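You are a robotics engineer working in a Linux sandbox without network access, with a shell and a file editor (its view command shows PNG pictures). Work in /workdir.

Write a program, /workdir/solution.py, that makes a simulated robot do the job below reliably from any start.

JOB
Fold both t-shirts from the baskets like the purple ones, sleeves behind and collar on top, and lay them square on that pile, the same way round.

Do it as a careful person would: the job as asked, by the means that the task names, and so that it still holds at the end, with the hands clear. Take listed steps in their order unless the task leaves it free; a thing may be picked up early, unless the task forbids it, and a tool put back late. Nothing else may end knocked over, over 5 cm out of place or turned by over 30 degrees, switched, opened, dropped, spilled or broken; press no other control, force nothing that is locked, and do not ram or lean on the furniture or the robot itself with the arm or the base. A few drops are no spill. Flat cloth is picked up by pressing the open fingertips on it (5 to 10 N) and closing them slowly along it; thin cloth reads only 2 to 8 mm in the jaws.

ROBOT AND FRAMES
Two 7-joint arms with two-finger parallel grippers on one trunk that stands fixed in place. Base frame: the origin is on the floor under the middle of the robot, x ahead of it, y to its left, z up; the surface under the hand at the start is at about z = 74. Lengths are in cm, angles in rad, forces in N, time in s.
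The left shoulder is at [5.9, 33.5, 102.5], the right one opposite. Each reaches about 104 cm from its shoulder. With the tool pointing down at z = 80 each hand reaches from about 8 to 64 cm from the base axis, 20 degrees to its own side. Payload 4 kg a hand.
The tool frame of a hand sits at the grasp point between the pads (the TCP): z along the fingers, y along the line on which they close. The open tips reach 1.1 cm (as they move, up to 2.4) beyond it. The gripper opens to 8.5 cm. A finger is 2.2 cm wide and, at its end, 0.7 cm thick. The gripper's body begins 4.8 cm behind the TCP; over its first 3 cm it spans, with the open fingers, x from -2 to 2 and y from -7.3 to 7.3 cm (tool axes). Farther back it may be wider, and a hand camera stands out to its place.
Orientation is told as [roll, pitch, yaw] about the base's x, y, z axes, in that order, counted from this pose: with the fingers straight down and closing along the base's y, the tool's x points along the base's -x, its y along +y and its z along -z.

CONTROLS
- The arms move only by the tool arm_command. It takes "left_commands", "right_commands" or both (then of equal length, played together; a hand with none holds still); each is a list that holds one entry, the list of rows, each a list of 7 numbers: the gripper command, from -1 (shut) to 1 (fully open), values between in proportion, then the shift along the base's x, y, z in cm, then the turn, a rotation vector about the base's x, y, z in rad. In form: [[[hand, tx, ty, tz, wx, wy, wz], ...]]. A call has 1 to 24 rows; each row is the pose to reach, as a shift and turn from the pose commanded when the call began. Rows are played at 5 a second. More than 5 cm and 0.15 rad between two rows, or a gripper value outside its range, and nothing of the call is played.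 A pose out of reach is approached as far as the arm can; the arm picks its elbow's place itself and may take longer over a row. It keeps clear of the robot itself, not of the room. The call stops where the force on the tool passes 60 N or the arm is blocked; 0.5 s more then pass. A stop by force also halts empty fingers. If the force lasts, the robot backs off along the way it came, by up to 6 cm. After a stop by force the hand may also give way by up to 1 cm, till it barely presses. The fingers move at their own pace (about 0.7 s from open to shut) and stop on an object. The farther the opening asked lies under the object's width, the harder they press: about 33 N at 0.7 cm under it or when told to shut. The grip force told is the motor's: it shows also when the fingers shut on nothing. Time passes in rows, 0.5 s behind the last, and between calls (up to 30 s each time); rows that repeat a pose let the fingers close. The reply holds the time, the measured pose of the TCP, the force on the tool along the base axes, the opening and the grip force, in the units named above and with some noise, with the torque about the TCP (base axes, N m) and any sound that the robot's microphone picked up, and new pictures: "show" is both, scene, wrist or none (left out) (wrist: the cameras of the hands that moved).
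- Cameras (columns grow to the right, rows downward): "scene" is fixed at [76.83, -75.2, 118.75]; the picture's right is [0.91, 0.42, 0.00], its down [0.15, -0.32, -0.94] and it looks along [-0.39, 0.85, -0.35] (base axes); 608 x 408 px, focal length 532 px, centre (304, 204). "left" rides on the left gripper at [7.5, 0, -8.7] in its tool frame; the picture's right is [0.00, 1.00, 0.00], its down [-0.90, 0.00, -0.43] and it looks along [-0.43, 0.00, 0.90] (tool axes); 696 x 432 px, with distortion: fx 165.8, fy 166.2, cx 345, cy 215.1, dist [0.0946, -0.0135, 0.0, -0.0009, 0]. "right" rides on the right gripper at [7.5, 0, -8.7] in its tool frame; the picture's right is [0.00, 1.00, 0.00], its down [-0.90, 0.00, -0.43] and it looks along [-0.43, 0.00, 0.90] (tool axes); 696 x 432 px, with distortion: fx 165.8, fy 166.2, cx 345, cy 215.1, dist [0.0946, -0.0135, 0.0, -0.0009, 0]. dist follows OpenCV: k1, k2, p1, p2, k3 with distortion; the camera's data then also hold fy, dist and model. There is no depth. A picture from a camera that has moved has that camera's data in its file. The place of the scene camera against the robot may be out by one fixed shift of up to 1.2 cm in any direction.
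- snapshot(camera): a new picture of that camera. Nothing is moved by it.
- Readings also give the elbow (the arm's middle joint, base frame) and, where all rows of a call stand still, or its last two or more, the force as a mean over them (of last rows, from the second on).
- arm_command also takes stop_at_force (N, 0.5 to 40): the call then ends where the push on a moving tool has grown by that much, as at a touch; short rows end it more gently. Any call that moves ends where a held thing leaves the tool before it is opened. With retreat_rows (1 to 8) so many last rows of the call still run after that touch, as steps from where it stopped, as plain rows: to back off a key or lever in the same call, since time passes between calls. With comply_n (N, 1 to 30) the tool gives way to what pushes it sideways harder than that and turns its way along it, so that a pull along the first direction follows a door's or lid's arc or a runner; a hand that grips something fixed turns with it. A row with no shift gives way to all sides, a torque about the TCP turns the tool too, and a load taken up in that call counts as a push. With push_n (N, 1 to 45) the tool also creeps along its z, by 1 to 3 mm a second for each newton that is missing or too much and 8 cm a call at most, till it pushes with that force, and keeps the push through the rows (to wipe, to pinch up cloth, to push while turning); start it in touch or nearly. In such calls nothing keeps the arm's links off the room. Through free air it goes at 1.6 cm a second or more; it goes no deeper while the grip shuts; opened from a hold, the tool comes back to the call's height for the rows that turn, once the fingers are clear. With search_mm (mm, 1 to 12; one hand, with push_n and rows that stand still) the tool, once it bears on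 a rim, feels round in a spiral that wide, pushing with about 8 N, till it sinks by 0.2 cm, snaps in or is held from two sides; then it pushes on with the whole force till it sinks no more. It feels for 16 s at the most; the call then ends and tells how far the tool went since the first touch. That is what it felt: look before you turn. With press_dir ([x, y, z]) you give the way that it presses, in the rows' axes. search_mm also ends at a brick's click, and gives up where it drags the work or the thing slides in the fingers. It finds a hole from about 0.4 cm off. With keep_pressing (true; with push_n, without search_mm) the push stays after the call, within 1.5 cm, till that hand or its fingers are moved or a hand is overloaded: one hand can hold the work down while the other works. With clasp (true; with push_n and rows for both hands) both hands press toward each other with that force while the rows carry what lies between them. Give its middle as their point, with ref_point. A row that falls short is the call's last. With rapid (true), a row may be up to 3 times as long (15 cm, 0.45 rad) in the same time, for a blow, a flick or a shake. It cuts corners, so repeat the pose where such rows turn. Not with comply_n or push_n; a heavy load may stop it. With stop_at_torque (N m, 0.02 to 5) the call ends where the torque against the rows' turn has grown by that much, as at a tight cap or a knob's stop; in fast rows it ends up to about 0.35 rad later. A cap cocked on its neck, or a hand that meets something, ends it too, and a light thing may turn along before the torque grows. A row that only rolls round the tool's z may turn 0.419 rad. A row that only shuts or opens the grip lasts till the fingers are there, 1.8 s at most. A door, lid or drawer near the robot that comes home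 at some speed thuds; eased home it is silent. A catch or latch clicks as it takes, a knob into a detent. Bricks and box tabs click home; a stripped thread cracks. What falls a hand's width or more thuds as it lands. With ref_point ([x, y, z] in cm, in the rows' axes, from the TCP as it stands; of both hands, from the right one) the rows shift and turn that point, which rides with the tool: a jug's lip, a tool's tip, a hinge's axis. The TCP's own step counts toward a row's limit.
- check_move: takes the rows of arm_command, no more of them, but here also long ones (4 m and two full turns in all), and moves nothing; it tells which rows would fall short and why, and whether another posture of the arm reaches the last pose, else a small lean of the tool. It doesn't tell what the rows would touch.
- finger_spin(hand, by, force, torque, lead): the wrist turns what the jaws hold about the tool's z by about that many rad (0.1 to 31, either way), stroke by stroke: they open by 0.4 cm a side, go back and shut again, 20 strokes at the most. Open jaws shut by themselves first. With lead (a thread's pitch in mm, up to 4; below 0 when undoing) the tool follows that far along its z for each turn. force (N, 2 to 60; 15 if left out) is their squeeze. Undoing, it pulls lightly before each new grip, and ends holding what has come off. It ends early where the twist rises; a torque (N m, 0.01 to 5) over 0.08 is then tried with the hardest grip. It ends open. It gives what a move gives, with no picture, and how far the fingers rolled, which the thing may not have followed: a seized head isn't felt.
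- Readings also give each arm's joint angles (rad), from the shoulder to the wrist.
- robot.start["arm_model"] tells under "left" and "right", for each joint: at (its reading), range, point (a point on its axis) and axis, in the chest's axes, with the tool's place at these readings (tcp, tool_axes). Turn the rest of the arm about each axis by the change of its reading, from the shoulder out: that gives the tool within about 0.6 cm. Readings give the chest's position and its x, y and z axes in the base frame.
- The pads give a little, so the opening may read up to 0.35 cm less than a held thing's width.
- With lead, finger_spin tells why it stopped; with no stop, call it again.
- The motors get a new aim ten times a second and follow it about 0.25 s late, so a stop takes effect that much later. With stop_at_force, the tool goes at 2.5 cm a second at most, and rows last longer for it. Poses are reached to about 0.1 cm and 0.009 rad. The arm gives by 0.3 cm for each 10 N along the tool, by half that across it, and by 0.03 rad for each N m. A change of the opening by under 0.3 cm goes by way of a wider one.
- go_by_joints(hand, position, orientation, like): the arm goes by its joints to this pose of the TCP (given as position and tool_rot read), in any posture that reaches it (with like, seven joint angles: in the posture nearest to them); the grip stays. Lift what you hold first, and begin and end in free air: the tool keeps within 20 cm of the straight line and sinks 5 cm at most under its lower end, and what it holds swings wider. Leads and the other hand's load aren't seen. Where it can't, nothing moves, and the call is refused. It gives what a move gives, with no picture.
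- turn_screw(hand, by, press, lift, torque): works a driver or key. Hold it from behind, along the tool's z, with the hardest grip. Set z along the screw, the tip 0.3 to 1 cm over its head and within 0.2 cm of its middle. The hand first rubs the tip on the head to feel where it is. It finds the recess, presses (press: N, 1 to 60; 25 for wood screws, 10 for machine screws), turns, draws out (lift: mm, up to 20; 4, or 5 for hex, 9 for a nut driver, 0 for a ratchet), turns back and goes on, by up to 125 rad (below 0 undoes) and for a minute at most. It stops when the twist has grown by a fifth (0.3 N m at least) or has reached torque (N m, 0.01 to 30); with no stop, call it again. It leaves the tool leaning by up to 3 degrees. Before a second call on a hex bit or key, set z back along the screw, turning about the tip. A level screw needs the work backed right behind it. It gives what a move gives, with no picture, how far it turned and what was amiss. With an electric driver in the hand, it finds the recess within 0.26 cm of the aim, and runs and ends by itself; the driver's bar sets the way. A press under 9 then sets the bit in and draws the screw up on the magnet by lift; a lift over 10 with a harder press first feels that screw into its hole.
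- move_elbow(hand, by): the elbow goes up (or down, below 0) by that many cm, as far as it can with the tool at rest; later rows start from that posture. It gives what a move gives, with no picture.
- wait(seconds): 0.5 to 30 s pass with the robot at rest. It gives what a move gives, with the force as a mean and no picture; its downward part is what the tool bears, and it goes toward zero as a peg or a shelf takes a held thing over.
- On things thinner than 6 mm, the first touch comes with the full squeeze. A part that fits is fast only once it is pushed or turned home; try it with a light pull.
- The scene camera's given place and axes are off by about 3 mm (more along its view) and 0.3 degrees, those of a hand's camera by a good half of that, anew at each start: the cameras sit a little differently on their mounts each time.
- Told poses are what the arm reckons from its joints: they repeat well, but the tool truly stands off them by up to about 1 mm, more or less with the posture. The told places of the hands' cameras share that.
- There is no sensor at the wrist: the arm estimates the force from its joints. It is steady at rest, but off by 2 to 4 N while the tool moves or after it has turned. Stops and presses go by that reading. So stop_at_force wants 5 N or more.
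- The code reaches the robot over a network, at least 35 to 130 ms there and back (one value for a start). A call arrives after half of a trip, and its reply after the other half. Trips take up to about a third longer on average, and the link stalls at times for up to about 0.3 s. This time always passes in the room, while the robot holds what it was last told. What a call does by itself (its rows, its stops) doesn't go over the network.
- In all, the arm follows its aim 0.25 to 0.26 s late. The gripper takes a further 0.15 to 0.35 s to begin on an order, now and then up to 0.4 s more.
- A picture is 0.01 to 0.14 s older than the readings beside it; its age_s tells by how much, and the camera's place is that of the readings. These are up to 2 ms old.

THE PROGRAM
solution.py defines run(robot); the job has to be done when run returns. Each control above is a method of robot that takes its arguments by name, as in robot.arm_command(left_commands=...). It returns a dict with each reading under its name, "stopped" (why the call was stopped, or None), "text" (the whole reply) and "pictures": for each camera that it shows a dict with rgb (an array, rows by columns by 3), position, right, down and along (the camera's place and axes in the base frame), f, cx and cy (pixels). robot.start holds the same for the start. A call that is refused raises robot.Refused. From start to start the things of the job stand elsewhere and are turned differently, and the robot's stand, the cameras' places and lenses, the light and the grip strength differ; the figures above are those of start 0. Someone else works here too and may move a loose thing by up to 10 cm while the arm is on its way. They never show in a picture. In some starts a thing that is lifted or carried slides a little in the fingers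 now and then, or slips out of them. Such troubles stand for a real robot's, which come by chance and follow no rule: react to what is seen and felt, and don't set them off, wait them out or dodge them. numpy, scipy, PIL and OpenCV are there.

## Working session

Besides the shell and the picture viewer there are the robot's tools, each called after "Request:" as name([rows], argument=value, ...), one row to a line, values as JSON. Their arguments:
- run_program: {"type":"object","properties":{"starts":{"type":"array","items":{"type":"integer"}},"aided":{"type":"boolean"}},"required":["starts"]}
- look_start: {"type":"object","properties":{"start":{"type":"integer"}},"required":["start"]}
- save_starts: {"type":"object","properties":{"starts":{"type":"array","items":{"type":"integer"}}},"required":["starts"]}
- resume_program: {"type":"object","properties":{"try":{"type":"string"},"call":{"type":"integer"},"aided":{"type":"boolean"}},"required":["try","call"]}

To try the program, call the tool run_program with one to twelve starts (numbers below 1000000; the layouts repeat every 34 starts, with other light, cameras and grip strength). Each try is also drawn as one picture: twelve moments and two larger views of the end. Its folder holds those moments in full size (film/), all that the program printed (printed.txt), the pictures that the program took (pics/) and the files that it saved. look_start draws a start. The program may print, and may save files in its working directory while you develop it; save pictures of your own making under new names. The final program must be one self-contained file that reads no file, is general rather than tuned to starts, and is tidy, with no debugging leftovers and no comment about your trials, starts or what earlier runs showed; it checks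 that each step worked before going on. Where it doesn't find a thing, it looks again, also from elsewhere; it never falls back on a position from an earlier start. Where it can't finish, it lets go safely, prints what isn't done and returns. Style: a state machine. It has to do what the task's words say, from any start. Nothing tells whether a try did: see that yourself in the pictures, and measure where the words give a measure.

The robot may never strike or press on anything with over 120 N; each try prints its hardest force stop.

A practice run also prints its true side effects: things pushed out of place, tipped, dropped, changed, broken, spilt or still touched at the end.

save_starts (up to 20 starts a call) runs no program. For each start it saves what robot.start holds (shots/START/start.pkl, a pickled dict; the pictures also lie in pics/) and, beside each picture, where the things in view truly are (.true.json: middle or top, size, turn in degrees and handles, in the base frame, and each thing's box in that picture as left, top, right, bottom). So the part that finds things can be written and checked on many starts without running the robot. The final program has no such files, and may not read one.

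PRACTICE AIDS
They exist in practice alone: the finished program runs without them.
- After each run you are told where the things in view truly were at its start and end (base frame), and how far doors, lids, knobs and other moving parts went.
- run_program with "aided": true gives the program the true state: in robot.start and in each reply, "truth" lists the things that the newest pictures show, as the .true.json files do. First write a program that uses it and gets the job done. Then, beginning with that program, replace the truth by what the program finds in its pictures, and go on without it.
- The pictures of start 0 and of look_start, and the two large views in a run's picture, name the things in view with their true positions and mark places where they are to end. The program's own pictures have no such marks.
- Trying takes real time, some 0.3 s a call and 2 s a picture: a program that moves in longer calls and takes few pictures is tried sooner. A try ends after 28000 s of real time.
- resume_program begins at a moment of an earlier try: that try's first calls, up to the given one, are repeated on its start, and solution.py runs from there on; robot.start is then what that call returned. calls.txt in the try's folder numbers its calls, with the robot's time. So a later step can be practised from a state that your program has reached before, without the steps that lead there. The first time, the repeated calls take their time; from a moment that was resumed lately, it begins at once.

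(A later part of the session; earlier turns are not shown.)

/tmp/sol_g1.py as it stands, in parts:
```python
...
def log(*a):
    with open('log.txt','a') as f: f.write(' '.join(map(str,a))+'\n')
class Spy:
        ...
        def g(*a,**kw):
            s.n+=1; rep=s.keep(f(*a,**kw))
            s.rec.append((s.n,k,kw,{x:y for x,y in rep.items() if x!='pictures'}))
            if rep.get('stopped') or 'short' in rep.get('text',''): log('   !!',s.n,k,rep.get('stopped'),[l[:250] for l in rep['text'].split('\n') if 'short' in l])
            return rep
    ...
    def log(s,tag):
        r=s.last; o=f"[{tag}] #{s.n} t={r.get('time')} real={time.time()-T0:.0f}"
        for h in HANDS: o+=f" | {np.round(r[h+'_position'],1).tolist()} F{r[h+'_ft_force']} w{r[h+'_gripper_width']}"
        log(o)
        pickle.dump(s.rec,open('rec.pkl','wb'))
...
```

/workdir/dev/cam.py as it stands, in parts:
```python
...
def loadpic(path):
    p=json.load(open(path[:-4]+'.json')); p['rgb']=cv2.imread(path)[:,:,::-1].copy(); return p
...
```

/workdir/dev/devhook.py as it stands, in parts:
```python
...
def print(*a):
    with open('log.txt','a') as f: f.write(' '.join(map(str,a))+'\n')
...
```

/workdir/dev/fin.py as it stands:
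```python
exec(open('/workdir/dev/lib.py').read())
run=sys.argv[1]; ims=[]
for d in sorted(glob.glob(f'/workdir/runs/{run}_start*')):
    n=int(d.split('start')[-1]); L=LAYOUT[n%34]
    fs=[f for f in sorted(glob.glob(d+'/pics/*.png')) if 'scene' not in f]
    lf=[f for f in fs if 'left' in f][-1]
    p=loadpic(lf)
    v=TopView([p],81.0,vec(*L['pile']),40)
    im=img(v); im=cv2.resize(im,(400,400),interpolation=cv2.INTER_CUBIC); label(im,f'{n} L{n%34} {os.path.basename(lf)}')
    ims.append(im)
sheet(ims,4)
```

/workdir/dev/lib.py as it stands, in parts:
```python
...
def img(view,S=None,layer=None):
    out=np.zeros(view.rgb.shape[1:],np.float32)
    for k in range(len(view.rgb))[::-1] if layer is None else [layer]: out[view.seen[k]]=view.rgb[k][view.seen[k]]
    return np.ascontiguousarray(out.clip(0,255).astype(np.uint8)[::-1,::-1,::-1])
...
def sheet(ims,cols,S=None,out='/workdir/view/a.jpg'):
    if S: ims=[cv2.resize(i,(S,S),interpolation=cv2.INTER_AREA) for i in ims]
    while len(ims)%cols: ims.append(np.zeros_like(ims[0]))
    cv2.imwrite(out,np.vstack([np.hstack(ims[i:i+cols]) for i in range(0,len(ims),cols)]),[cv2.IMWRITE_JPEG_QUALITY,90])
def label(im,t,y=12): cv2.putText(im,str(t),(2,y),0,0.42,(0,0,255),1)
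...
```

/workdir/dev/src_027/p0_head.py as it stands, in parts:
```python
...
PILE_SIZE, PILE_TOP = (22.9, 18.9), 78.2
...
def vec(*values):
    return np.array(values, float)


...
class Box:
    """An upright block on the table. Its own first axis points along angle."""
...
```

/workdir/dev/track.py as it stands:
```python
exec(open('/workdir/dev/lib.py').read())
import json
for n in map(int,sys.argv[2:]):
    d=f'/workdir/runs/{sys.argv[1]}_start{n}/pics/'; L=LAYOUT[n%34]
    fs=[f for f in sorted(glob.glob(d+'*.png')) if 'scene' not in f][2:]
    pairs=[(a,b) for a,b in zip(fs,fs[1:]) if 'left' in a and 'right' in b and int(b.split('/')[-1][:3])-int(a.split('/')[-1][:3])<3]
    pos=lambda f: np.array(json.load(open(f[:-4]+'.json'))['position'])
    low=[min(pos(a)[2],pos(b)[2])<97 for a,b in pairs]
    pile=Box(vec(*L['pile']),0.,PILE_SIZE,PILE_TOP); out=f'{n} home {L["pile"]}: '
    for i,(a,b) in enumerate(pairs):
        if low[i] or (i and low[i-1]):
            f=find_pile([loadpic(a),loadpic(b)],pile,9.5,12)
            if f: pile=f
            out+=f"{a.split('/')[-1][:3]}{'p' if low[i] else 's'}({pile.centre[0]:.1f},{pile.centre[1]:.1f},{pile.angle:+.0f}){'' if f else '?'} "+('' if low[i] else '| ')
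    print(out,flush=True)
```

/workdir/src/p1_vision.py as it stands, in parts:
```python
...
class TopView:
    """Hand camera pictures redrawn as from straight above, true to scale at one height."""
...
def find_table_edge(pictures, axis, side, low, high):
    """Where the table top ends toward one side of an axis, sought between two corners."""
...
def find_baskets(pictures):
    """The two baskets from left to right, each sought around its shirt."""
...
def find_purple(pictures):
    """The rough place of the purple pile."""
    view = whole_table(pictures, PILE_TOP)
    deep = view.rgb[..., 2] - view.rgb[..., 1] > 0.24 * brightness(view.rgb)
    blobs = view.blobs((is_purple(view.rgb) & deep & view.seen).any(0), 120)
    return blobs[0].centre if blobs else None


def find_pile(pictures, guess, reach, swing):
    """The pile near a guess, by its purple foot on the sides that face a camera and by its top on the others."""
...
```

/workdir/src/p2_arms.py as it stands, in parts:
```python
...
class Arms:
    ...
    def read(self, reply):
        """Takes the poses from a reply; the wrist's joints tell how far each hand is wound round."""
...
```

Request:
run_program(starts=[728,732,733,736,746])

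```text
start 728: the program ran to its end; ended at 630 s after 274 calls; force stops 0; side effects: none; picture: runs/028_start728/film.png
truly, at the start (base frame, cm): yellow t-shirt middle [55.7, 43.9, 77.0], its own corners (two of the hem, then the upper outer ends) [[53.9, 44.6, 74.5], [57.4, 38.8, 74.5], [59.6, 35.2, 74.9], [49.0, 51.1, 74.5]], the middle of its top edge [55.9, 32.4, 74.5], 24% lying open; orange t-shirt middle [72.3, -26.9, 77.0], its own corners (two of the hem, then the upper outer ends) [[73.7, -28.2, 74.5], [72.5, -21.6, 74.5], [71.6, -17.4, 74.9], [76.1, -36.0, 74.5]], the middle of its top edge [76.1, -16.1, 74.5], 24% lying open; cream basket middle [56.4, 42.3, 76.0], turned -89.0 degrees; grey basket middle [72.2, -25.1, 76.0], turned -110.0 degrees
truly, at the end (base frame, cm): yellow t-shirt middle [83.0, 40.1, 79.4], its own corners (two of the hem, then the upper outer ends) [[90.1, 45.5, 78.7], [90.8, 36.2, 79.2], [86.3, 35.9, 79.2], [82.4, 45.4, 79.9]], the middle of its top edge [94.6, 40.5, 78.4], 29% lying open; orange t-shirt middle [82.7, 40.1, 81.8], its own corners (two of the hem, then the upper outer ends) [[91.0, 46.5, 81.2], [90.4, 35.5, 81.7], [85.6, 36.6, 81.7], [84.8, 44.9, 82.1]], the middle of its top edge [93.9, 39.3, 78.6], 30% lying open; cream basket middle [56.4, 42.3, 76.0], turned -89.0 degrees; pink kit box inner wall middle [56.2, -58.1, 74.1], turned to 0.0 degrees (shut 90.0, open 0.0); pink kit box right front ear middle [46.1, -63.7, 74.1], turned to -0.0 degrees (shut 90.0, open 0.0); pink kit box wall top middle [56.2, -60.9, 74.1], turned to -0.0 degrees (shut 90.0, open 0.0); pink kit box front wall middle [56.2, -63.7, 74.1], turned to -0.0 degrees (shut 90.0, open 0.0); pink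 kit box left front ear middle [66.4, -63.7, 74.1], turned to -0.0 degrees (shut 90.0, open 0.0)
truly, parts that move: pink kit box inner wall turns from 90 (shut) to 0 (open) degrees: 0 at the start, 0 to 0 on the way, 0 at the end; pink kit box wall top turns from 90 (shut) to 0 (open) degrees: -0 at the start, -0 to -0 on the way, -0 at the end; pink kit box front wall turns from 90 (shut) to 0 (open) degrees: -0 at the start, -0 to -0 on the way, -0 at the end; pink kit box right front ear turns from 90 (shut) to 0 (open) degrees: -0 at the start, -0 to -0 on the way, -0 at the end; pink kit box left front ear turns from 90 (shut) to 0 (open) degrees: -0 at the start, -0 to -0 on the way, -0 at the end; pink kit box left side turns from 90 (shut) to 0 (open) degrees: -0 at the start, -0 to -0 on the way, -0 at the end; pink kit box right side turns from 90 (shut) to 0 (open) degrees: -0 at the start, -0 to -0 on the way, -0 at the end; pink kit box left back ear turns from 90 (shut) to 0 (open) degrees: 0 at the start, 0 to 0 on the way, 0 at the end
Both shirts lie folded on the pile.

start 732: the program ran to its end; ended at 1715 s after 756 calls; force stops 0; side effects: club basket was pushed out of place; picture: runs/028_start732/film.png
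truly, at the start (base frame, cm): yellow t-shirt middle [64.7, 53.4, 77.0], its own corners (two of the hem, then the upper outer ends) [[63.0, 54.3, 74.5], [66.0, 48.2, 74.5], [67.9, 44.5, 74.9], [58.6, 61.1, 74.5]], the middle of its top edge [63.9, 41.9, 74.5], 24% lying open; orange t-shirt middle [86.4, -27.2, 77.0], its own corners (two of the hem, then the upper outer ends) [[88.2, -27.9, 74.5], [84.5, -22.2, 74.5], [82.2, -18.7, 74.9], [93.3, -34.2, 74.5]], the middle of its top edge [85.8, -15.7, 74.5], 24% lying open; cream basket middle [65.3, 51.8, 76.0], turned -94.0 degrees
truly, at the end (base frame, cm): yellow t-shirt middle [94.5, 46.8, 79.5], its own corners (two of the hem, then the upper outer ends) [[102.3, 50.5, 79.2], [101.2, 43.3, 78.7], [96.5, 42.0, 80.2], [99.3, 46.8, 79.7]], the middle of its top edge [106.5, 44.2, 78.3], 30% lying open; orange t-shirt middle [60.9, 16.0, 75.1], its own corners (two of the hem, then the upper outer ends) [[72.0, -0.3, 74.4], [54.0, -7.6, 74.5], [66.1, 19.4, 74.6], [71.3, 34.3, 75.0]], the middle of its top edge [57.0, 33.0, 76.5], 54% lying open; grey basket middle [64.2, -25.7, 76.0], turned -90.0 degrees; cream basket middle [65.3, 51.8, 76.0], turned -94.0 degrees
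truly, parts that move: pink kit box inner wall turns from 90 (shut) to 0 (open) degrees: 0 at the start, 0 to 0 on the way, 0 at the end; pink kit box wall top turns from 90 (shut) to 0 (open) degrees: -0 at the start, -0 to -0 on the way, -0 at the end; pink kit box left front ear turns from 90 (shut) to 0 (open) degrees: -0 at the start, -0 to -0 on the way, -0 at the end; pink kit box front wall turns from 90 (shut) to 0 (open) degrees: -0 at the start, -0 to -0 on the way, -0 at the end; pink kit box right front ear turns from 90 (shut) to 0 (open) degrees: -0 at the start, -0 to -0 on the way, -0 at the end; pink kit box right side turns from 90 (shut) to 0 (open) degrees: -0 at the start, -0 to -0 on the way, -0 at the end; pink kit box left side turns from 90 (shut) to 0 (open) degrees: -0 at the start, -0 to -0 on the way, -0 at the end; pink kit box left back ear turns from 90 (shut) to 0 (open) degrees: 0 at the start, 0 to 0 on the way, 0 at the end
fetch_pile: stopped in row 5 (left hand): the arm was blocked (hand on something outside); the commanded pose is now the measured one
lay_by_two_ends: stopped in row 7 (right hand): the held thing left the tool; the commanded pose is now the measured one
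return_pile: stopped in row 2 (left hand): the force on the tool changed by as much as was asked; the commanded pose now lies on the row's line, as far along as the tool got
Not done: folding and stacking 1 of the 2 shirts, sliding the right-hand basket back, the last look at the pile

start 733: the program ran to its end; ended at 883 s after 392 calls; force stops 0; side effects: none; picture: runs/028_start733/film.png
truly, at the start (base frame, cm): yellow t-shirt middle [55.0, 62.3, 77.0], its own corners (two of the hem, then the upper outer ends) [[53.1, 62.6, 74.5], [57.8, 57.7, 74.5], [60.7, 54.7, 74.9], [46.9, 67.8, 74.5]], the middle of its top edge [57.7, 51.1, 74.5], 24% lying open; orange t-shirt middle [70.1, -21.4, 77.0], its own corners (two of the hem, then the upper outer ends) [[71.6, -22.6, 74.5], [69.9, -16.1, 74.5], [68.8, -12.0, 74.9], [74.5, -30.2, 74.5]], the middle of its top edge [73.2, -10.3, 74.5], 24% lying open; cream basket middle [56.1, 60.9, 76.0], turned -77.0 degrees
truly, at the end (base frame, cm): yellow t-shirt middle [82.6, 61.8, 79.2], its own corners (two of the hem, then the upper outer ends) [[90.5, 69.0, 78.6], [89.7, 56.4, 78.7], [83.0, 57.3, 80.0], [84.8, 67.1, 79.7]], the middle of its top edge [95.0, 61.7, 78.4], 30% lying open; orange t-shirt middle [83.6, 61.0, 81.7], its own corners (two of the hem, then the upper outer ends) [[90.7, 67.1, 80.9], [91.2, 55.4, 80.6], [87.2, 53.6, 81.5], [88.7, 66.5, 82.5]], the middle of its top edge [95.4, 61.3, 78.6], 29% lying open; pink kit box right front ear middle [46.1, -43.7, 74.1], turned to -0.0 degrees (shut 90.0, open 0.0); pink kit box right side middle [46.1, -54.4, 74.1], turned to -0.0 degrees (shut 90.0, open 0.0); cream basket middle [56.0, 60.9, 76.0], turned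 -76.0 degrees; pink kit box front wall middle [56.2, -43.7, 74.1], turned to -0.0 degrees (shut 90.0, open 0.0); pink kit box wall top middle [56.2, -40.9, 74.1], turned to -0.0 degrees (shut 90.0, open 0.0); pink kit box inner wall middle [56.2, -38.1, 74.1], turned to 0.0 degrees (shut 90.0, open 0.0); pink kit box middle [56.2, -54.4, 74.1], turned -180.0 degrees; pink kit box right back ear middle [46.1, -65.0, 74.1], turned to 0.0 degrees (shut 90.0, open 0.0); pink kit box left front ear middle [66.4, -43.7, 74.1], turned to -0.0 degrees (shut 90.0, open 0.0); pink kit box back wall middle [56.2, -65.1, 74.1], turned to -0.0 degrees (shut 90.0, open 0.0); pink kit box left side middle [66.4, -54.4, 74.1], turned to -0.0 degrees (shut 90.0, open 0.0)
truly, parts that move: pink kit box inner wall turns from 90 (shut) to 0 (open) degrees: 0 at the start, 0 to 0 on the way, 0 at the end; pink kit box wall top turns from 90 (shut) to 0 (open) degrees: -0 at the start, -0 to -0 on the way, -0 at the end; pink kit box left front ear turns from 90 (shut) to 0 (open) degrees: -0 at the start, -0 to -0 on the way, -0 at the end; pink kit box front wall turns from 90 (shut) to 0 (open) degrees: -0 at the start, -0 to -0 on the way, -0 at the end; pink kit box right front ear turns from 90 (shut) to 0 (open) degrees: -0 at the start, -0 to -0 on the way, -0 at the end; pink kit box right side turns from 90 (shut) to 0 (open) degrees: -0 at the start, -0 to -0 on the way, -0 at the end; pink kit box right back ear turns from 90 (shut) to 0 (open) degrees: 0 at the start, 0 to 0 on the way, 0 at the end; pink kit box back wall turns from 90 (shut) to 0 (open) degrees: -0 at the start, -0 to -0 on the way, -0 at the end
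Both shirts lie folded on the pile.

start 736: the program ran to its end; ended at 555 s after 223 calls; force stops 0; side effects: none; picture: runs/028_start736/film.png
truly, at the start (base frame, cm): yellow t-shirt middle [41.1, 38.6, 77.0], its own corners (two of the hem, then the upper outer ends) [[39.3, 39.3, 74.5], [43.0, 33.6, 74.5], [45.4, 30.1, 74.9], [34.1, 45.5, 74.5]], the middle of its top edge [41.7, 27.1, 74.5], 24% lying open; orange t-shirt middle [49.2, -42.1, 77.0], its own corners (two of the hem, then the upper outer ends) [[50.9, -43.0, 74.5], [48.0, -36.9, 74.5], [46.2, -33.0, 74.9], [55.0, -50.0, 74.5]], the middle of its top edge [50.3, -30.6, 74.5], 24% lying open; cream basket middle [41.9, 37.0, 76.0], turned -87.0 degrees; folded purple t-shirt middle [69.5, 34.5, 77.1], turned -89.0 degrees; folded purple t-shirt middle [70.5, 34.9, 75.0], turned -91.0 degrees
truly, at the end (base frame, cm): yellow t-shirt middle [68.4, 34.7, 79.4], its own corners (two of the hem, then the upper outer ends) [[75.2, 40.3, 78.7], [78.5, 30.3, 78.6], [72.5, 32.0, 79.0], [67.5, 40.7, 80.3]], the middle of its top edge [79.8, 34.8, 78.3], 28% lying open; orange t-shirt middle [68.8, 34.6, 81.7], its own corners (two of the hem, then the upper outer ends) [[77.6, 38.2, 79.9], [78.1, 31.6, 80.5], [70.2, 28.9, 80.8], [70.5, 37.3, 82.3]], the middle of its top edge [79.8, 33.2, 79.1], 28% lying open; cream basket middle [41.9, 37.0, 76.0], turned -87.0 degrees; grey basket middle [48.7, -40.3, 76.0], turned -96.0 degrees; pink kit box inner wall middle [41.2, -63.1, 74.1], turned to 0.0 degrees (shut 90.0, open 0.0); pink kit box wall top middle [41.2, -65.9, 74.1], turned to -0.0 degrees (shut 90.0, open 0.0); folded purple t-shirt middle [69.5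, 34.5, 77.1], turned -89.0 degrees; pink kit box front wall middle [41.2, -68.8, 74.1], turned to -0.0 degrees (shut 90.0, open 0.0); pink kit box left front ear middle [51.4, -68.7, 74.1], turned to -0.0 degrees (shut 90.0, open 0.0); folded purple t-shirt middle [70.5, 34.9, 75.0], turned -91.0 degrees; pink kit box right front ear middle [31.0, -68.7, 74.1], turned to -0.0 degrees (shut 90.0, open 0.0); bead pot middle [59.2, -69.0, 74.8], turned -90.0 degrees
truly, parts that move: pink kit box inner wall turns from 90 (shut) to 0 (open) degrees: 0 at the start, 0 to 0 on the way, 0 at the end; pink kit box wall top turns from 90 (shut) to 0 (open) degrees: -0 at the start, -0 to -0 on the way, -0 at the end; pink kit box front wall turns from 90 (shut) to 0 (open) degrees: -0 at the start, -0 to -0 on the way, -0 at the end; pink kit box left front ear turns from 90 (shut) to 0 (open) degrees: -0 at the start, -0 to -0 on the way, -0 at the end; pink kit box right front ear turns from 90 (shut) to 0 (open) degrees: -0 at the start, -0 to -0 on the way, -0 at the end; pink kit box left side turns from 90 (shut) to 0 (open) degrees: -0 at the start, -0 to -0 on the way, -0 at the end; pink kit box right side turns from 90 (shut) to 0 (open) degrees: -0 at the start, -0 to -0 on the way, -0 at the end; pink kit box left back ear turns from 90 (shut) to 0 (open) degrees: 0 at the start, 0 to 0 on the way, 0 at the end
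Both shirts lie folded on the pile.

start 746: the program ran to its end; ended at 1228 s after 635 calls; force stops 0; side effects: none; picture: runs/028_start746/film.png
truly, at the start (base frame, cm): yellow t-shirt middle [58.2, 57.1, 77.0], its own corners (two of the hem, then the upper outer ends) [[56.5, 58.0, 74.5], [59.5, 51.9, 74.5], [61.4, 48.1, 74.9], [52.2, 64.8, 74.5]], the middle of its top edge [57.5, 45.6, 74.5], 24% lying open; orange t-shirt middle [73.3, -18.2, 77.0], its own corners (two of the hem, then the upper outer ends) [[75.2, -18.5, 74.5], [70.5, -13.7, 74.5], [67.5, -10.6, 74.9], [81.4, -23.8, 74.5]], the middle of its top edge [70.6, -7.0, 74.5], 24% lying open; cream basket middle [58.9, 55.4, 76.0], turned -94.0 degrees
truly, at the end (base frame, cm): yellow t-shirt middle [88.2, 55.2, 79.2], its own corners (two of the hem, then the upper outer ends) [[92.2, 63.2, 79.1], [94.2, 52.9, 78.7], [92.4, 56.1, 79.2], [94.0, 64.5, 78.2]], the middle of its top edge [101.6, 54.8, 77.6], 34% lying open; orange t-shirt middle [88.6, 55.0, 81.6], its own corners (two of the hem, then the upper outer ends) [[98.0, 58.0, 80.0], [97.6, 49.9, 80.1], [89.4, 50.1, 81.7], [93.1, 58.9, 82.0]], the middle of its top edge [99.2, 56.3, 78.9], 26% lying open; pink kit box right front ear middle [51.1, -48.7, 74.1], turned to -0.0 degrees (shut 90.0, open 0.0); cream basket middle [58.9, 55.4, 76.0], turned -94.0 degrees; pink kit box right side middle [51.1, -59.4, 74.1], turned to -0.0 degrees (shut 90.0, open 0.0); pink kit box wall top middle [61.2, -45.9, 74.1], turned to -0.0 degrees (shut 90.0, open 0.0); pink kit box inner wall middle [61.2, -43.1, 74.1], turned to 0.0 degrees (shut 90.0, open 0.0); pink kit box front wall middle [61.2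, -48.7, 74.1], turned to -0.0 degrees (shut 90.0, open 0.0); pink kit box middle [61.2, -59.4, 74.1], turned -180.0 degrees; pink kit box right back ear middle [51.1, -70.0, 74.1], turned to 0.0 degrees (shut 90.0, open 0.0); pink kit box left front ear middle [71.4, -48.7, 74.1], turned to -0.0 degrees (shut 90.0, open 0.0)
truly, parts that move: pink kit box inner wall turns from 90 (shut) to 0 (open) degrees: 0 at the start, 0 to 0 on the way, 0 at the end; pink kit box wall top turns from 90 (shut) to 0 (open) degrees: -0 at the start, -0 to -0 on the way, -0 at the end; pink kit box front wall turns from 90 (shut) to 0 (open) degrees: -0 at the start, -0 to -0 on the way, -0 at the end; pink kit box right front ear turns from 90 (shut) to 0 (open) degrees: -0 at the start, -0 to -0 on the way, -0 at the end; pink kit box left front ear turns from 90 (shut) to 0 (open) degrees: -0 at the start, -0 to -0 on the way, -0 at the end; pink kit box right side turns from 90 (shut) to 0 (open) degrees: -0 at the start, -0 to -0 on the way, -0 at the end; pink kit box right back ear turns from 90 (shut) to 0 (open) degrees: 0 at the start, 0 to 0 on the way, 0 at the end; pink kit box left side turns from 90 (shut) to 0 (open) degrees: -0 at the start, -0 to -0 on the way, -0 at the end
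survey: the pile and the two baskets were not all found
survey: the pile and the two baskets were not all found
survey: the pile and the two baskets were not all found
fold_sides: a side did not fold where it should
Both shirts lie folded on the pile.
```

```bash
cd /workdir; cp solution.py dev/final_B.py; cp -r src dev/src_028; python3 dev/fin.py 028; cp view/a.jpg view/b.jpg; export OMP_NUM_THREADS=1; python3 dev/stk.py 028 a 728 732 733 > /tmp/s1.txt & python3 dev/stk.py 028 b 736 746 > /tmp/s2.txt; wait; cut -c1-95 /tmp/s1.txt /tmp/s2.txt | head -30; python3 dev/track.py 028 732 > /tmp/t1.txt &  python3 dev/track.py 028 733 746 > /tmp/t2.txt; wait; cat /tmp/t1.txt /tmp/t2.txt
```

```text
728 141 off (-0.1,-0.2) ang -1.8 pile +0.0 size 22.4x18.3 over 0.8 pileover 0.8 misfit 1.3 corn
728 277 off (-0.6,-0.2) ang +1.2 pile +0.0 size 22.1x19.3 over 0.8 pileover 0.9 misfit 1.3 corn
732 167 off (-0.8,-0.8) ang -1.3 pile +0.0 size 23.0x19.0 over 0.9 pileover 1.3 misfit 1.4 corn
732 381 off (-0.6,-0.6) ang -1.0 pile -1.5 size 22.3x20.6 over 1.1 pileover 2.4 misfit 2.4 corn
732 646 off (-0.4,-0.2) ang +2.7 pile +0.0 size 22.7x22.2 over 1.9 pileover 2.0 misfit 3.3 corn
733 159 off (-0.2,-0.1) ang +1.2 pile +0.0 size 23.3x19.5 over 0.8 pileover 0.9 misfit 1.3 corn
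733 379 off (-0.1,-0.0) ang +2.1 pile +0.0 size 23.4x20.7 over 0.7 pileover 1.2 misfit 1.8 corn
736 156 off (-0.5,+0.1) ang -0.6 pile +1.5 size 22.6x18.3 over 1.1 pileover 0.6 misfit 1.6 corn
736 249 off (-1.0,-0.3) ang -0.6 pile +0.5 size 21.5x19.2 over 1.0 pileover 0.8 misfit 1.5 corn
746 306 off (-0.2,-0.2) ang +0.4 pile +0.0 size 24.0x20.0 over 1.0 pileover 1.4 misfit 1.5 corn
746 563 off (-0.5,-0.0) ang +1.9 pile -1.5 size 23.1x20.2 over 0.7 pileover 1.2 misfit 1.3 corn
732 home (94.5, 49.5): 120p(94.5,42.3,+0) 123p(94.8,34.9,+7) 126p(94.8,27.3,+0) 130p(94.8,19.7,+0) 133p(95.3,12.3,+7) 136p(94.5,7.0,+0) 142s(95.1,6.8,+2) | 148p(94.9,3.1,-0) 153s(94.9,2.7,+0) | 178p(95.2,9.8,-7) 185p(95.2,9.8,-7)? 190s(95.7,17.6,-6) | 196p(95.7,17.6,-6)? 201s(95.5,25.6,+0) | 207p(95.5,25.6,+0)? 211s(95.3,33.4,-0) | 217p(95.3,33.4,-0)? 221s(95.1,41.4,-0) | 226p(95.1,41.4,-0)? 231s(94.7,47.3,+0) | 317p(95.2,40.4,+2) 320p(95.5,32.3,+4) 323p(95.5,32.3,+4)? 326p(95.5,32.3,+4)? 329p(95.5,32.3,+4)? 338s(95.5,32.3,+4)? | 348p(95.5,32.3,+4)? 352s(95.5,32.3,+4)? | 360p(95.5,32.3,+4)? 364s(95.5,32.3,+4)? | 406p(95.5,32.3,+4)? 409p(95.5,32.3,+4)? 415p(95.5,32.3,+4)? 421s(94.8,22.8,+0) | 427p(94.8,22.8,+0)? 431s(94.9,30.6,-2) | 436p(94.9,30.6,-2)? 441s(94.7,38.6,+0) | 447p(94.7,38.6,+0)? 452s(95.0,46.6,-2) | 613p(96.2,40.1,+3) 616p(95.4,32.2,+2) 619p(95.7,25.7,+0) 622p(95.8,17.8,+7) 625p(95.4,11.1,-0) 628p(95.2,6.2,+2) 633s(95.0,6.2,+2) | 679p(95.0,6.2,+2)? 683s(95.8,13.5,-4) | 688p(95.8,13.5,-4)? 692s(95.6,21.5,+2) | 697p(95.6,21.5,+2)? 703s(95.9,29.5,-4) | 708p(95.9,29.5,-4)? 712s(95.1,37.3,+2) | 717p(95.1,37.3,+2)? 722s(95.8,45.5,-3) | 727p(95.8,45.5,-3)? 732s(95.7,46.7,-3) | 
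733 home (84.5, 59.5): 117p(84.5,53.2,+0) 120p(84.5,45.5,+0) 123p(85.1,38.6,+7) 126p(84.6,31.2,+0) 130p(85.6,26.6,+0) 134s(85.6,26.0,+0) | 140p(85.0,22.6,-4) 144s(85.0,22.2,+0) | 169p(85.0,22.2,+0)? 174s(86.0,30.2,-6) | 180p(86.0,30.2,-6)? 185s(84.9,38.6,+2) | 191p(84.9,38.6,+2)? 196s(85.9,46.3,-6) | 202p(85.9,46.3,-6)? 206s(85.2,54.5,+0) | 211p(84.6,56.9,-7) 216s(85.4,57.2,-2) | 349p(85.9,50.5,+2) 352p(84.9,43.3,-4) 355p(85.2,36.6,+2) 358p(84.6,29.2,-3) 361p(84.7,27.4,-2) 366s(84.8,27.5,+0) | 389p(84.8,27.5,+0)? 394s(84.4,35.7,+0) | 399p(84.4,35.7,+0)? 404s(84.2,43.9,+0) | 410p(84.2,43.9,+0)? 415s(84.5,52.4,-2) | 420p(84.5,52.4,-2)? 425s(84.4,60.2,+2) | 
746 home (89.5, 54.5): 264p(90.1,47.8,+2) 267p(88.6,40.4,+0) 270p(89.4,33.2,-0) 274p(89.5,26.0,+2) 277p(89.6,18.8,+2) 282s(89.4,18.4,+2) | 287p(89.2,14.9,-4) 293s(89.2,14.5,+0) | 319p(89.2,14.5,+0)? 325s(89.2,14.5,+0)? | 334p(89.2,14.5,+0)? 339s(89.2,14.5,+0)? | 349p(89.2,14.5,+0)? 354s(89.2,14.5,+0)? | 363p(89.2,14.5,+0)? 369s(89.2,14.5,+0)? | 378p(89.2,14.5,+0)? 382s(89.2,14.5,+0)? | 499p(89.2,14.5,+0)? 502p(89.2,14.5,+0)? 508s(89.2,14.5,+0)? | 516p(89.2,14.5,+0)? 519p(89.2,14.5,+0)? 524s(89.2,14.5,+0)? | 533p(89.2,14.5,+0)? 539s(89.2,14.5,+0)? | 582p(89.2,14.5,+0)? 587s(89.2,14.5,+0)? | 601p(89.2,14.5,+0)? 607s(89.2,14.5,+0)? | 621p(89.2,14.5,+0)? 626s(89.2,14.5,+0)? | 641p(89.2,14.5,+0)? 647s(89.2,14.5,+0)? | 656p(89.2,14.5,+0)? 660s(89.2,14.5,+0)? | 
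```

View /workdir/view/b.jpg

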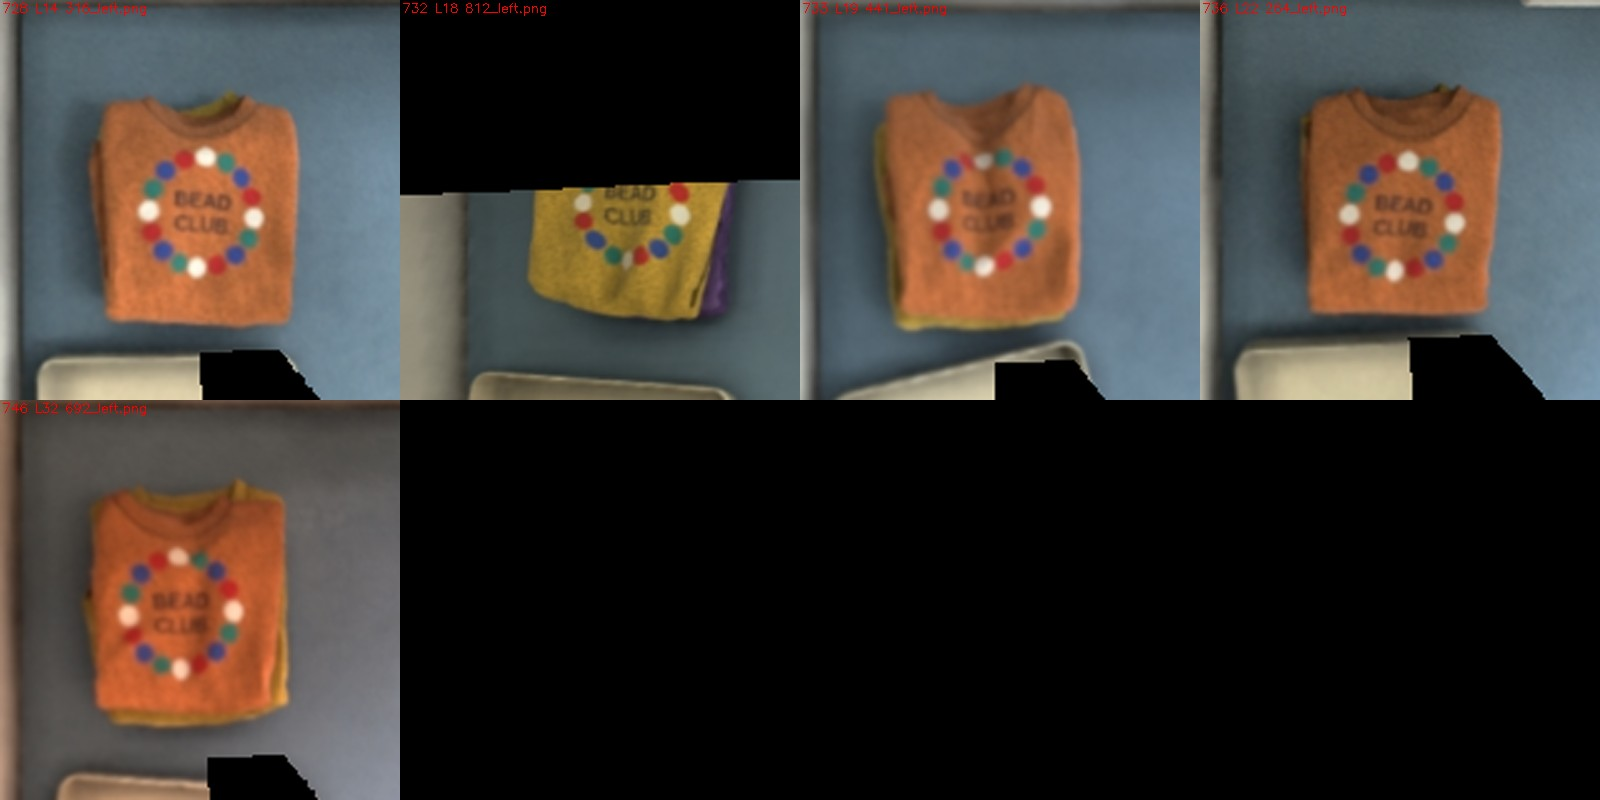

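View /workdir/runs/028_start732/film.png

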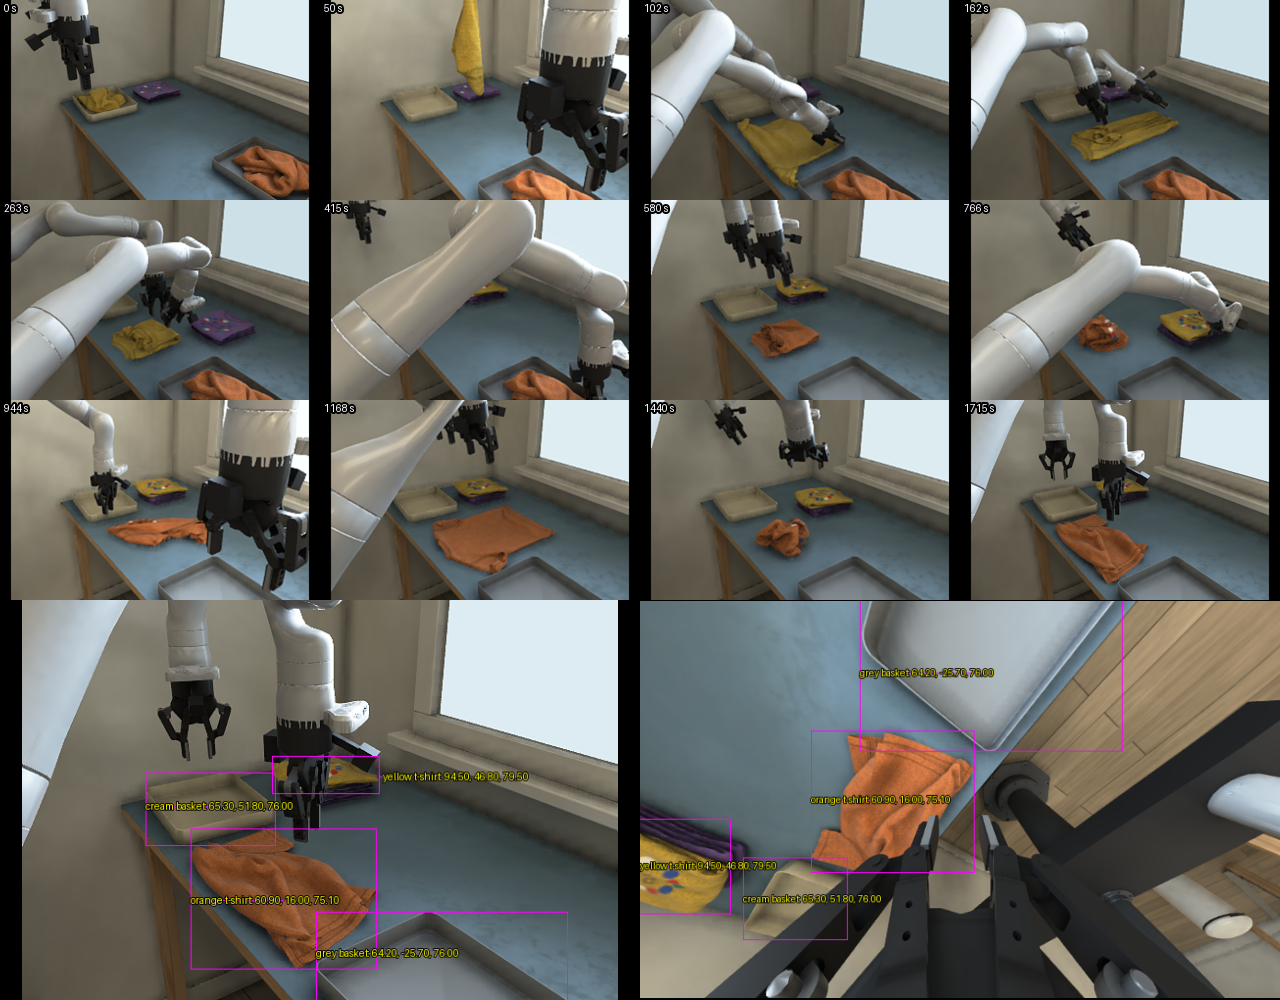

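```bash
cd /workdir; ls runs/028_start746/pics | grep png | head -40 | tr '\n' ' '; awk 'NR>=280 && NR<=330{printf "%s:%d%s ",$1,$2,substr($4,1,1)}' runs/028_start732/calls.txt; cat > /tmp/v.py <<'EOF'
exec(open('/workdir/dev/lib.py').read())
d='/workdir/runs/028_start732/pics/'
fs=[f for f in sorted(glob.glob(d+'*.png')) if 'scene' not in f]
def pair(n):
    i=[k for k,f in enumerate(fs) if int(f.split('/')[-1][:3])>=n][0]; return [loadpic(f) for f in fs[i:i+2]]
ims=[]
for n,y in ((167,3),(231,47),(310,47),(329,12),(338,8),(352,8),(364,5),(381,5),(400,5),(452,46),(633,6),(646,6)):
    v=TopView(pair(n),79.5,vec(94,y),44); im=cv2.resize(img(v),(330,330),interpolation=cv2.INTER_CUBIC); label(im,n); ims.append(im)
d='/workdir/runs/028_start746/pics/'
fs=[f for f in sorted(glob.glob(d+'*.png')) if 'scene' not in f]
for f in fs[2:6]:
    im=cv2.resize(cv2.imread(f),(330,205)); im=np.vstack([im,np.zeros((125,330,3),np.uint8)]); label(im,f[-14:]); ims.append(im)
sheet(ims,4)
first=[loadpic(f) for f in fs[:2]]
for k in range(2,30,2):
    ps=[loadpic(f) for f in fs[k:k+2]]
    purple,b=find_purple(ps),find_baskets(ps); out=[fs[k][-14:],purple,None if b is None else [x.centre.round() for x in b]]
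    if purple is not None and b:
        out+=[find_pile(ps,Box(purple,0.,PILE_SIZE,PILE_TOP),8,45) is not None, find_table_edge(first+ps,0,-1,(0,-80),(min(x.centre[0] for x in b)-8,110)), find_table_edge(ps,1,1,(0,purple[1]+9),(130,purple[1]+45))]
    print(out,flush=True)
EOF
python3 /tmp/v.py
```

```text
000_left.png 000_right.png 000_scene.png 005_left.png 006_right.png 009_left.png 010_right.png 012_left.png 013_right.png 016_left.png 017_right.png 021_left.png 022_right.png 024_left.png 025_right.png 028_left.png 029_right.png 031_left.png 032_right.png 036_left.png 037_right.png 039_left.png 040_right.png 043_left.png 044_right.png 047_left.png 048_right.png 052_left.png 053_right.png 055_left.png 056_right.png 059_left.png 060_right.png 062_left.png 063_right.png 066_right.png 075_right.png 078_left.png 094_left.png 095_right.png 280:607s 281:607s 282:610a 283:610s 284:611s 285:613a 286:617a 287:620g 288:621g 289:625a 290:627g 291:627s 292:627s 293:630a 294:632g 295:632s 296:632s 297:639a 298:643a 299:645a 300:645s 301:645s 302:647a 303:652a 304:652s 305:652s 306:654a 307:654s 308:654s 309:661a 310:664a 311:667a 312:667s 313:667s 314:669a 315:674a 316:674s 317:674s 318:676a 319:676s 320:676s 321:679c 322:684a 323:687a 324:689a 325:691a 326:696a 327:700a 328:703a 329:707a 330:708g ['s/005_left.png', array([85.82714617, 52.99574633]), [array([59., 56.]), array([ 32., -18.])], True, None, None]
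['s/009_left.png', array([81.03257042, 52.75352113]), [array([58., 56.]), array([ 33., -39.])], True, None, np.float64(74.0)]
['s/012_left.png', array([88.57516148, 52.80211392]), [array([59., 56.]), array([ 34., -26.])], True, None, None]
['s/016_left.png', array([88.87268804, 53.46424168]), None]
['s/021_left.png', array([85.88228528, 52.97929448]), [array([59., 56.]), array([ 34., -20.])], True, None, None]
['s/024_left.png', array([81.25882353, 52.75210084]), [array([59., 56.]), array([34., -7.])], True, None, np.float64(74.0)]
['s/028_left.png', array([88.55631298, 52.73562537]), [array([59., 56.]), array([ 34., -29.])], True, None, None]
['s/031_left.png', array([88.87538748, 53.45877247]), None]
['s/036_left.png', array([85.87681159, 53.07818459]), [array([59., 56.]), array([ 34., -20.])], True, None, None]
['s/039_left.png', array([81.30016447, 52.75493421]), [array([58., 56.]), array([ 33., -34.])], True, None, np.float64(74.0)]
['s/043_left.png', array([88.56444968, 52.79841083]), [array([59., 57.]), array([ 34., -30.])], True, None, None]
['s/047_left.png', array([88.81598513, 53.41635688]), None]
['s/052_left.png', array([86.06940299, 53.03992537]), [array([59., 56.]), array([ 34., -20.])], True, None, None]
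['s/055_left.png', array([81.16047297, 52.82094595]), [array([59., 56.]), array([34., -8.])], True, None, np.float64(74.0)]
```

View /workdir/view/a.jpg

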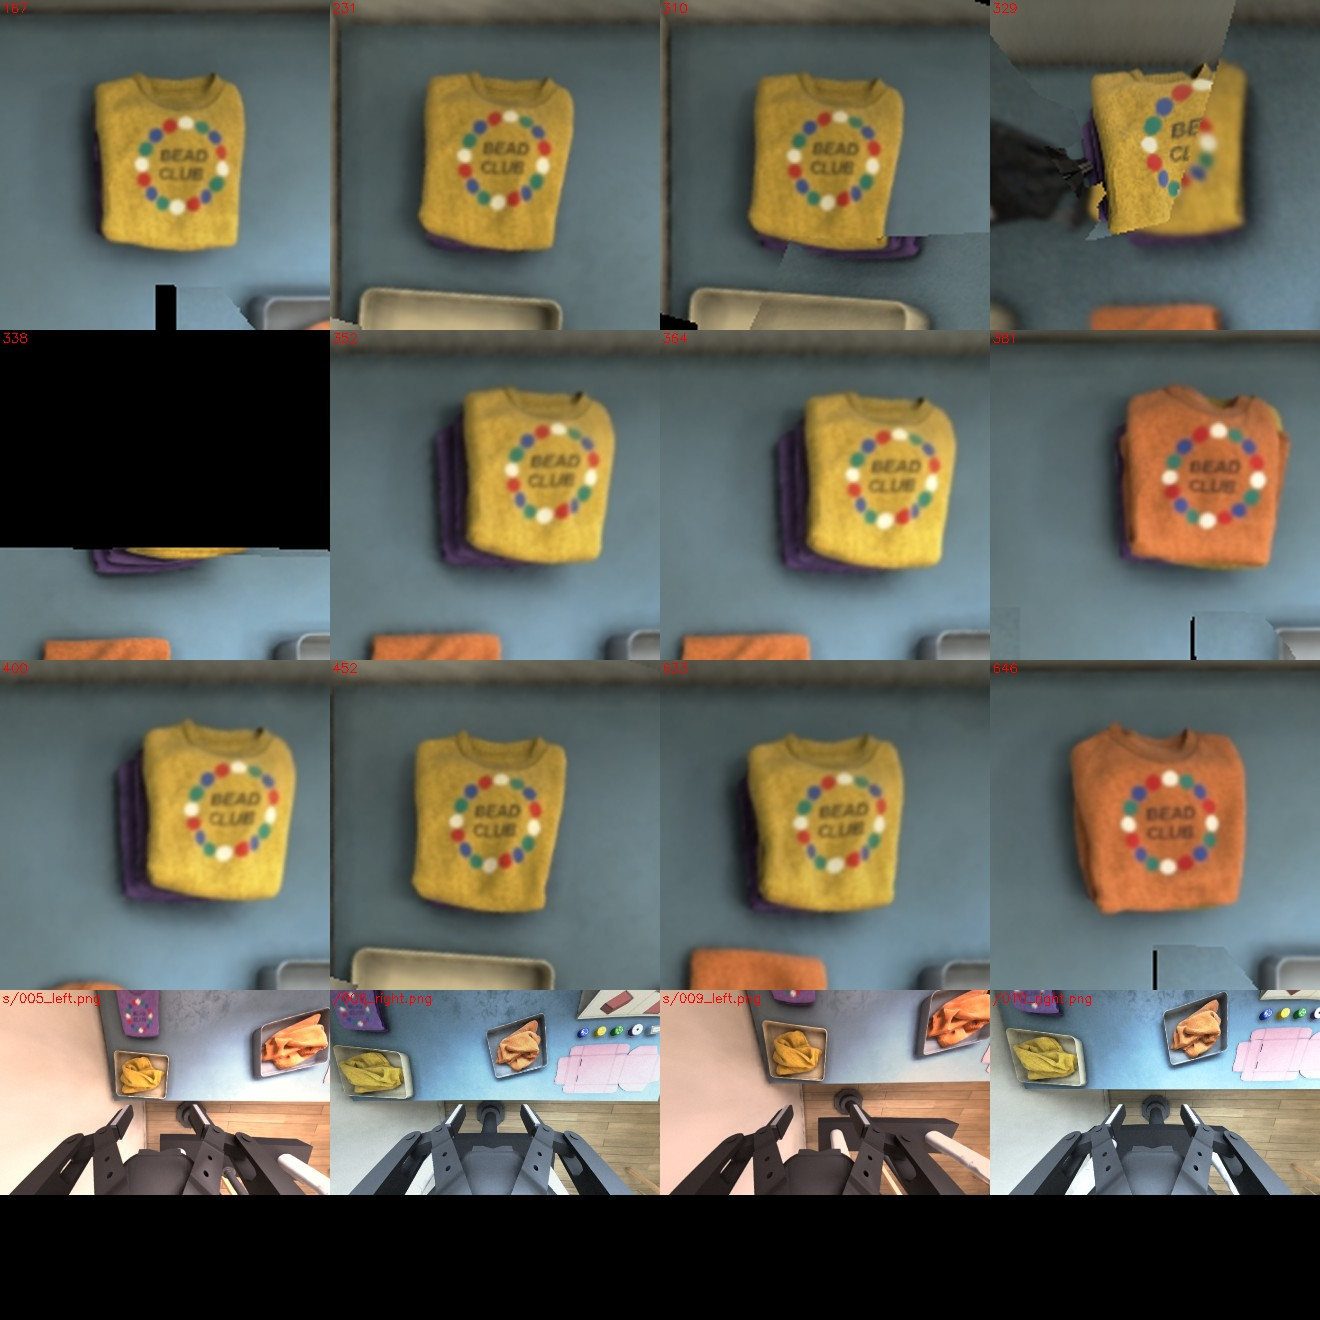

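```bash
cd /workdir; cat > /tmp/w.py <<'EOF'
import glob,cv2,numpy as np
rows={}
for f in sorted(glob.glob('/workdir/runs/*/pics/000_[lr]*.png')+glob.glob('/workdir/shots/*/pics/000_[lr]*.png')):
    key=(f.split('/')[3].split('start')[-1],f[-9:-4].strip('_'))
    if key in rows: continue
    im=cv2.imread(f)[...,::-1].astype(float); g=im[340:430,200:490].reshape(-1,3); m=g.mean(0)
    rows[key]=(np.log(m[0]/m[2]),np.log(m[1]/np.sqrt(m[0]*m[2])),m[1])
A=np.array(list(rows.values())); K=list(rows)
print(len(A),np.percentile(A,[0,2,10,50,90,98,100],axis=0).round(2))
o=np.argsort(A[:,0])
print([(K[i],A[i].round(2).tolist()) for i in o[-10:]]); print([(K[i],A[i].round(2).tolist()) for i in o[:6]])
o=np.argsort(A[:,1]); print([(K[i],A[i].round(2).tolist()) for i in o[:5]],[(K[i],A[i].round(2).tolist()) for i in o[-5:]])
for n in (746,732):
  for h in ('left','right'):
    v=[]
    for f in sorted(glob.glob(f'/workdir/runs/028_start{n}/pics/*_{h}.png'))[:60:4]:
        m=cv2.imread(f)[...,::-1].astype(float)[340:430,200:490].reshape(-1,3).mean(0); v.append(np.log(m[0]/m[2]))
    print(n,h,np.round(v,2))
EOF
python3 /tmp/w.py; grep -n '"rgb"\]' src/*.py
```

```text
284 [[-2.600e-01 -5.000e-02  2.821e+01]
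 [-1.500e-01 -2.000e-02  3.324e+01]
 [-7.000e-02 -1.000e-02  3.785e+01]
 [ 2.000e-02  1.000e-02  4.761e+01]
 [ 1.300e-01  3.000e-02  5.968e+01]
 [ 1.900e-01  5.000e-02  6.739e+01]
 [ 3.400e-01  7.000e-02  7.345e+01]]
[(('690', 'left'), [0.19, 0.02, 46.62]), (('18', 'left'), [0.19, 0.04, 51.1]), (('11', 'right'), [0.19, 0.01, 49.16]), (('469', 'right'), [0.19, -0.0, 28.21]), (('454', 'left'), [0.21, 0.03, 54.46]), (('38', 'left'), [0.23, -0.0, 53.53]), (('8', 'left'), [0.24, 0.04, 39.05]), (('552', 'left'), [0.26, 0.02, 35.73]), (('27', 'right'), [0.27, -0.01, 43.15]), (('746', 'left'), [0.34, -0.05, 52.51])]
[(('693', 'right'), [-0.26, 0.01, 35.59]), (('465', 'left'), [-0.22, 0.03, 60.75]), (('712', 'right'), [-0.17, 0.03, 39.45]), (('30', 'right'), [-0.16, -0.03, 49.65]), (('1', 'right'), [-0.16, -0.01, 30.79]), (('34', 'right'), [-0.15, 0.01, 43.12])]
[(('746', 'left'), [0.34, -0.05, 52.51]), (('574', 'right'), [0.07, -0.05, 50.15]), (('472', 'right'), [-0.06, -0.03, 40.51]), (('30', 'right'), [-0.16, -0.03, 49.65]), (('574', 'left'), [-0.05, -0.02, 58.58])] [(('555', 'left'), [-0.06, 0.05, 45.78]), (('732', 'left'), [0.18, 0.05, 42.14]), (('25', 'right'), [-0.03, 0.06, 36.42]), (('8', 'right'), [-0.03, 0.06, 51.82]), (('420', 'left'), [0.11, 0.07, 67.71])]
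746 left [0.34 0.19 0.19 0.19 0.18 0.2  0.2  0.2  0.21 0.28 0.18 0.27 0.21 0.17
 0.28]
746 right [-0.04 -0.19 -0.2  -0.2  -0.2  -0.18 -0.18 -0.17 -0.16 -0.14 -0.16 -0.14
 -0.19 -0.06 -0.15]
732 left [ 0.18 -0.06 -0.05  0.06  0.02  0.01  0.05  0.04  0.09 -0.06  0.08  0.05
  0.01 -0.01 -0.01]
732 right [ 0.13 -0.13 -0.14 -0.11 -0.12 -0.14 -0.15 -0.09 -0.07 -0.14 -0.12 -0.16
 -0.15 -0.11 -0.14]
src/p1_vision.py:57:            clear = cv2.fillPoly(np.ones(picture["rgb"].shape[:2], np.uint8), [GRIPPER_IN_PICTURE], 0)
src/p1_vision.py:58:            smooth = cv2.GaussianBlur(np.asarray(picture["rgb"], np.float32), (0, 0), 0.7)
```

```bash
cd /workdir; cmp solution.py runs/028_start736/solution.py && echo "identical to the tried file"; grep -nE "open\(|pickle|truth|LAYOUT|debug|TODO" solution.py; grep -n "print(" solution.py
```

```text
identical to the tried file
244:    def shows_print(self):
997:            self.face_up |= self.shirt.shows_print() and self.shirt.span(self.hem)[0] < 7 - SHIRT_LENGTH
1188:        if shirt is None or shirt.shows_print():
1375:        if not shirt.shows_print() or misfit_on(shirt, self.pile) > self.leeway() + 0.8:
1399:        print("Both shirts lie folded on the pile." if square else "Not done: the shirts have not stayed square on the pile.")
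1427:        print("Not done:", ", ".join(step for step, undone in steps.items() if undone))
1437:            print(f"{state.__name__}: {trouble}")
```

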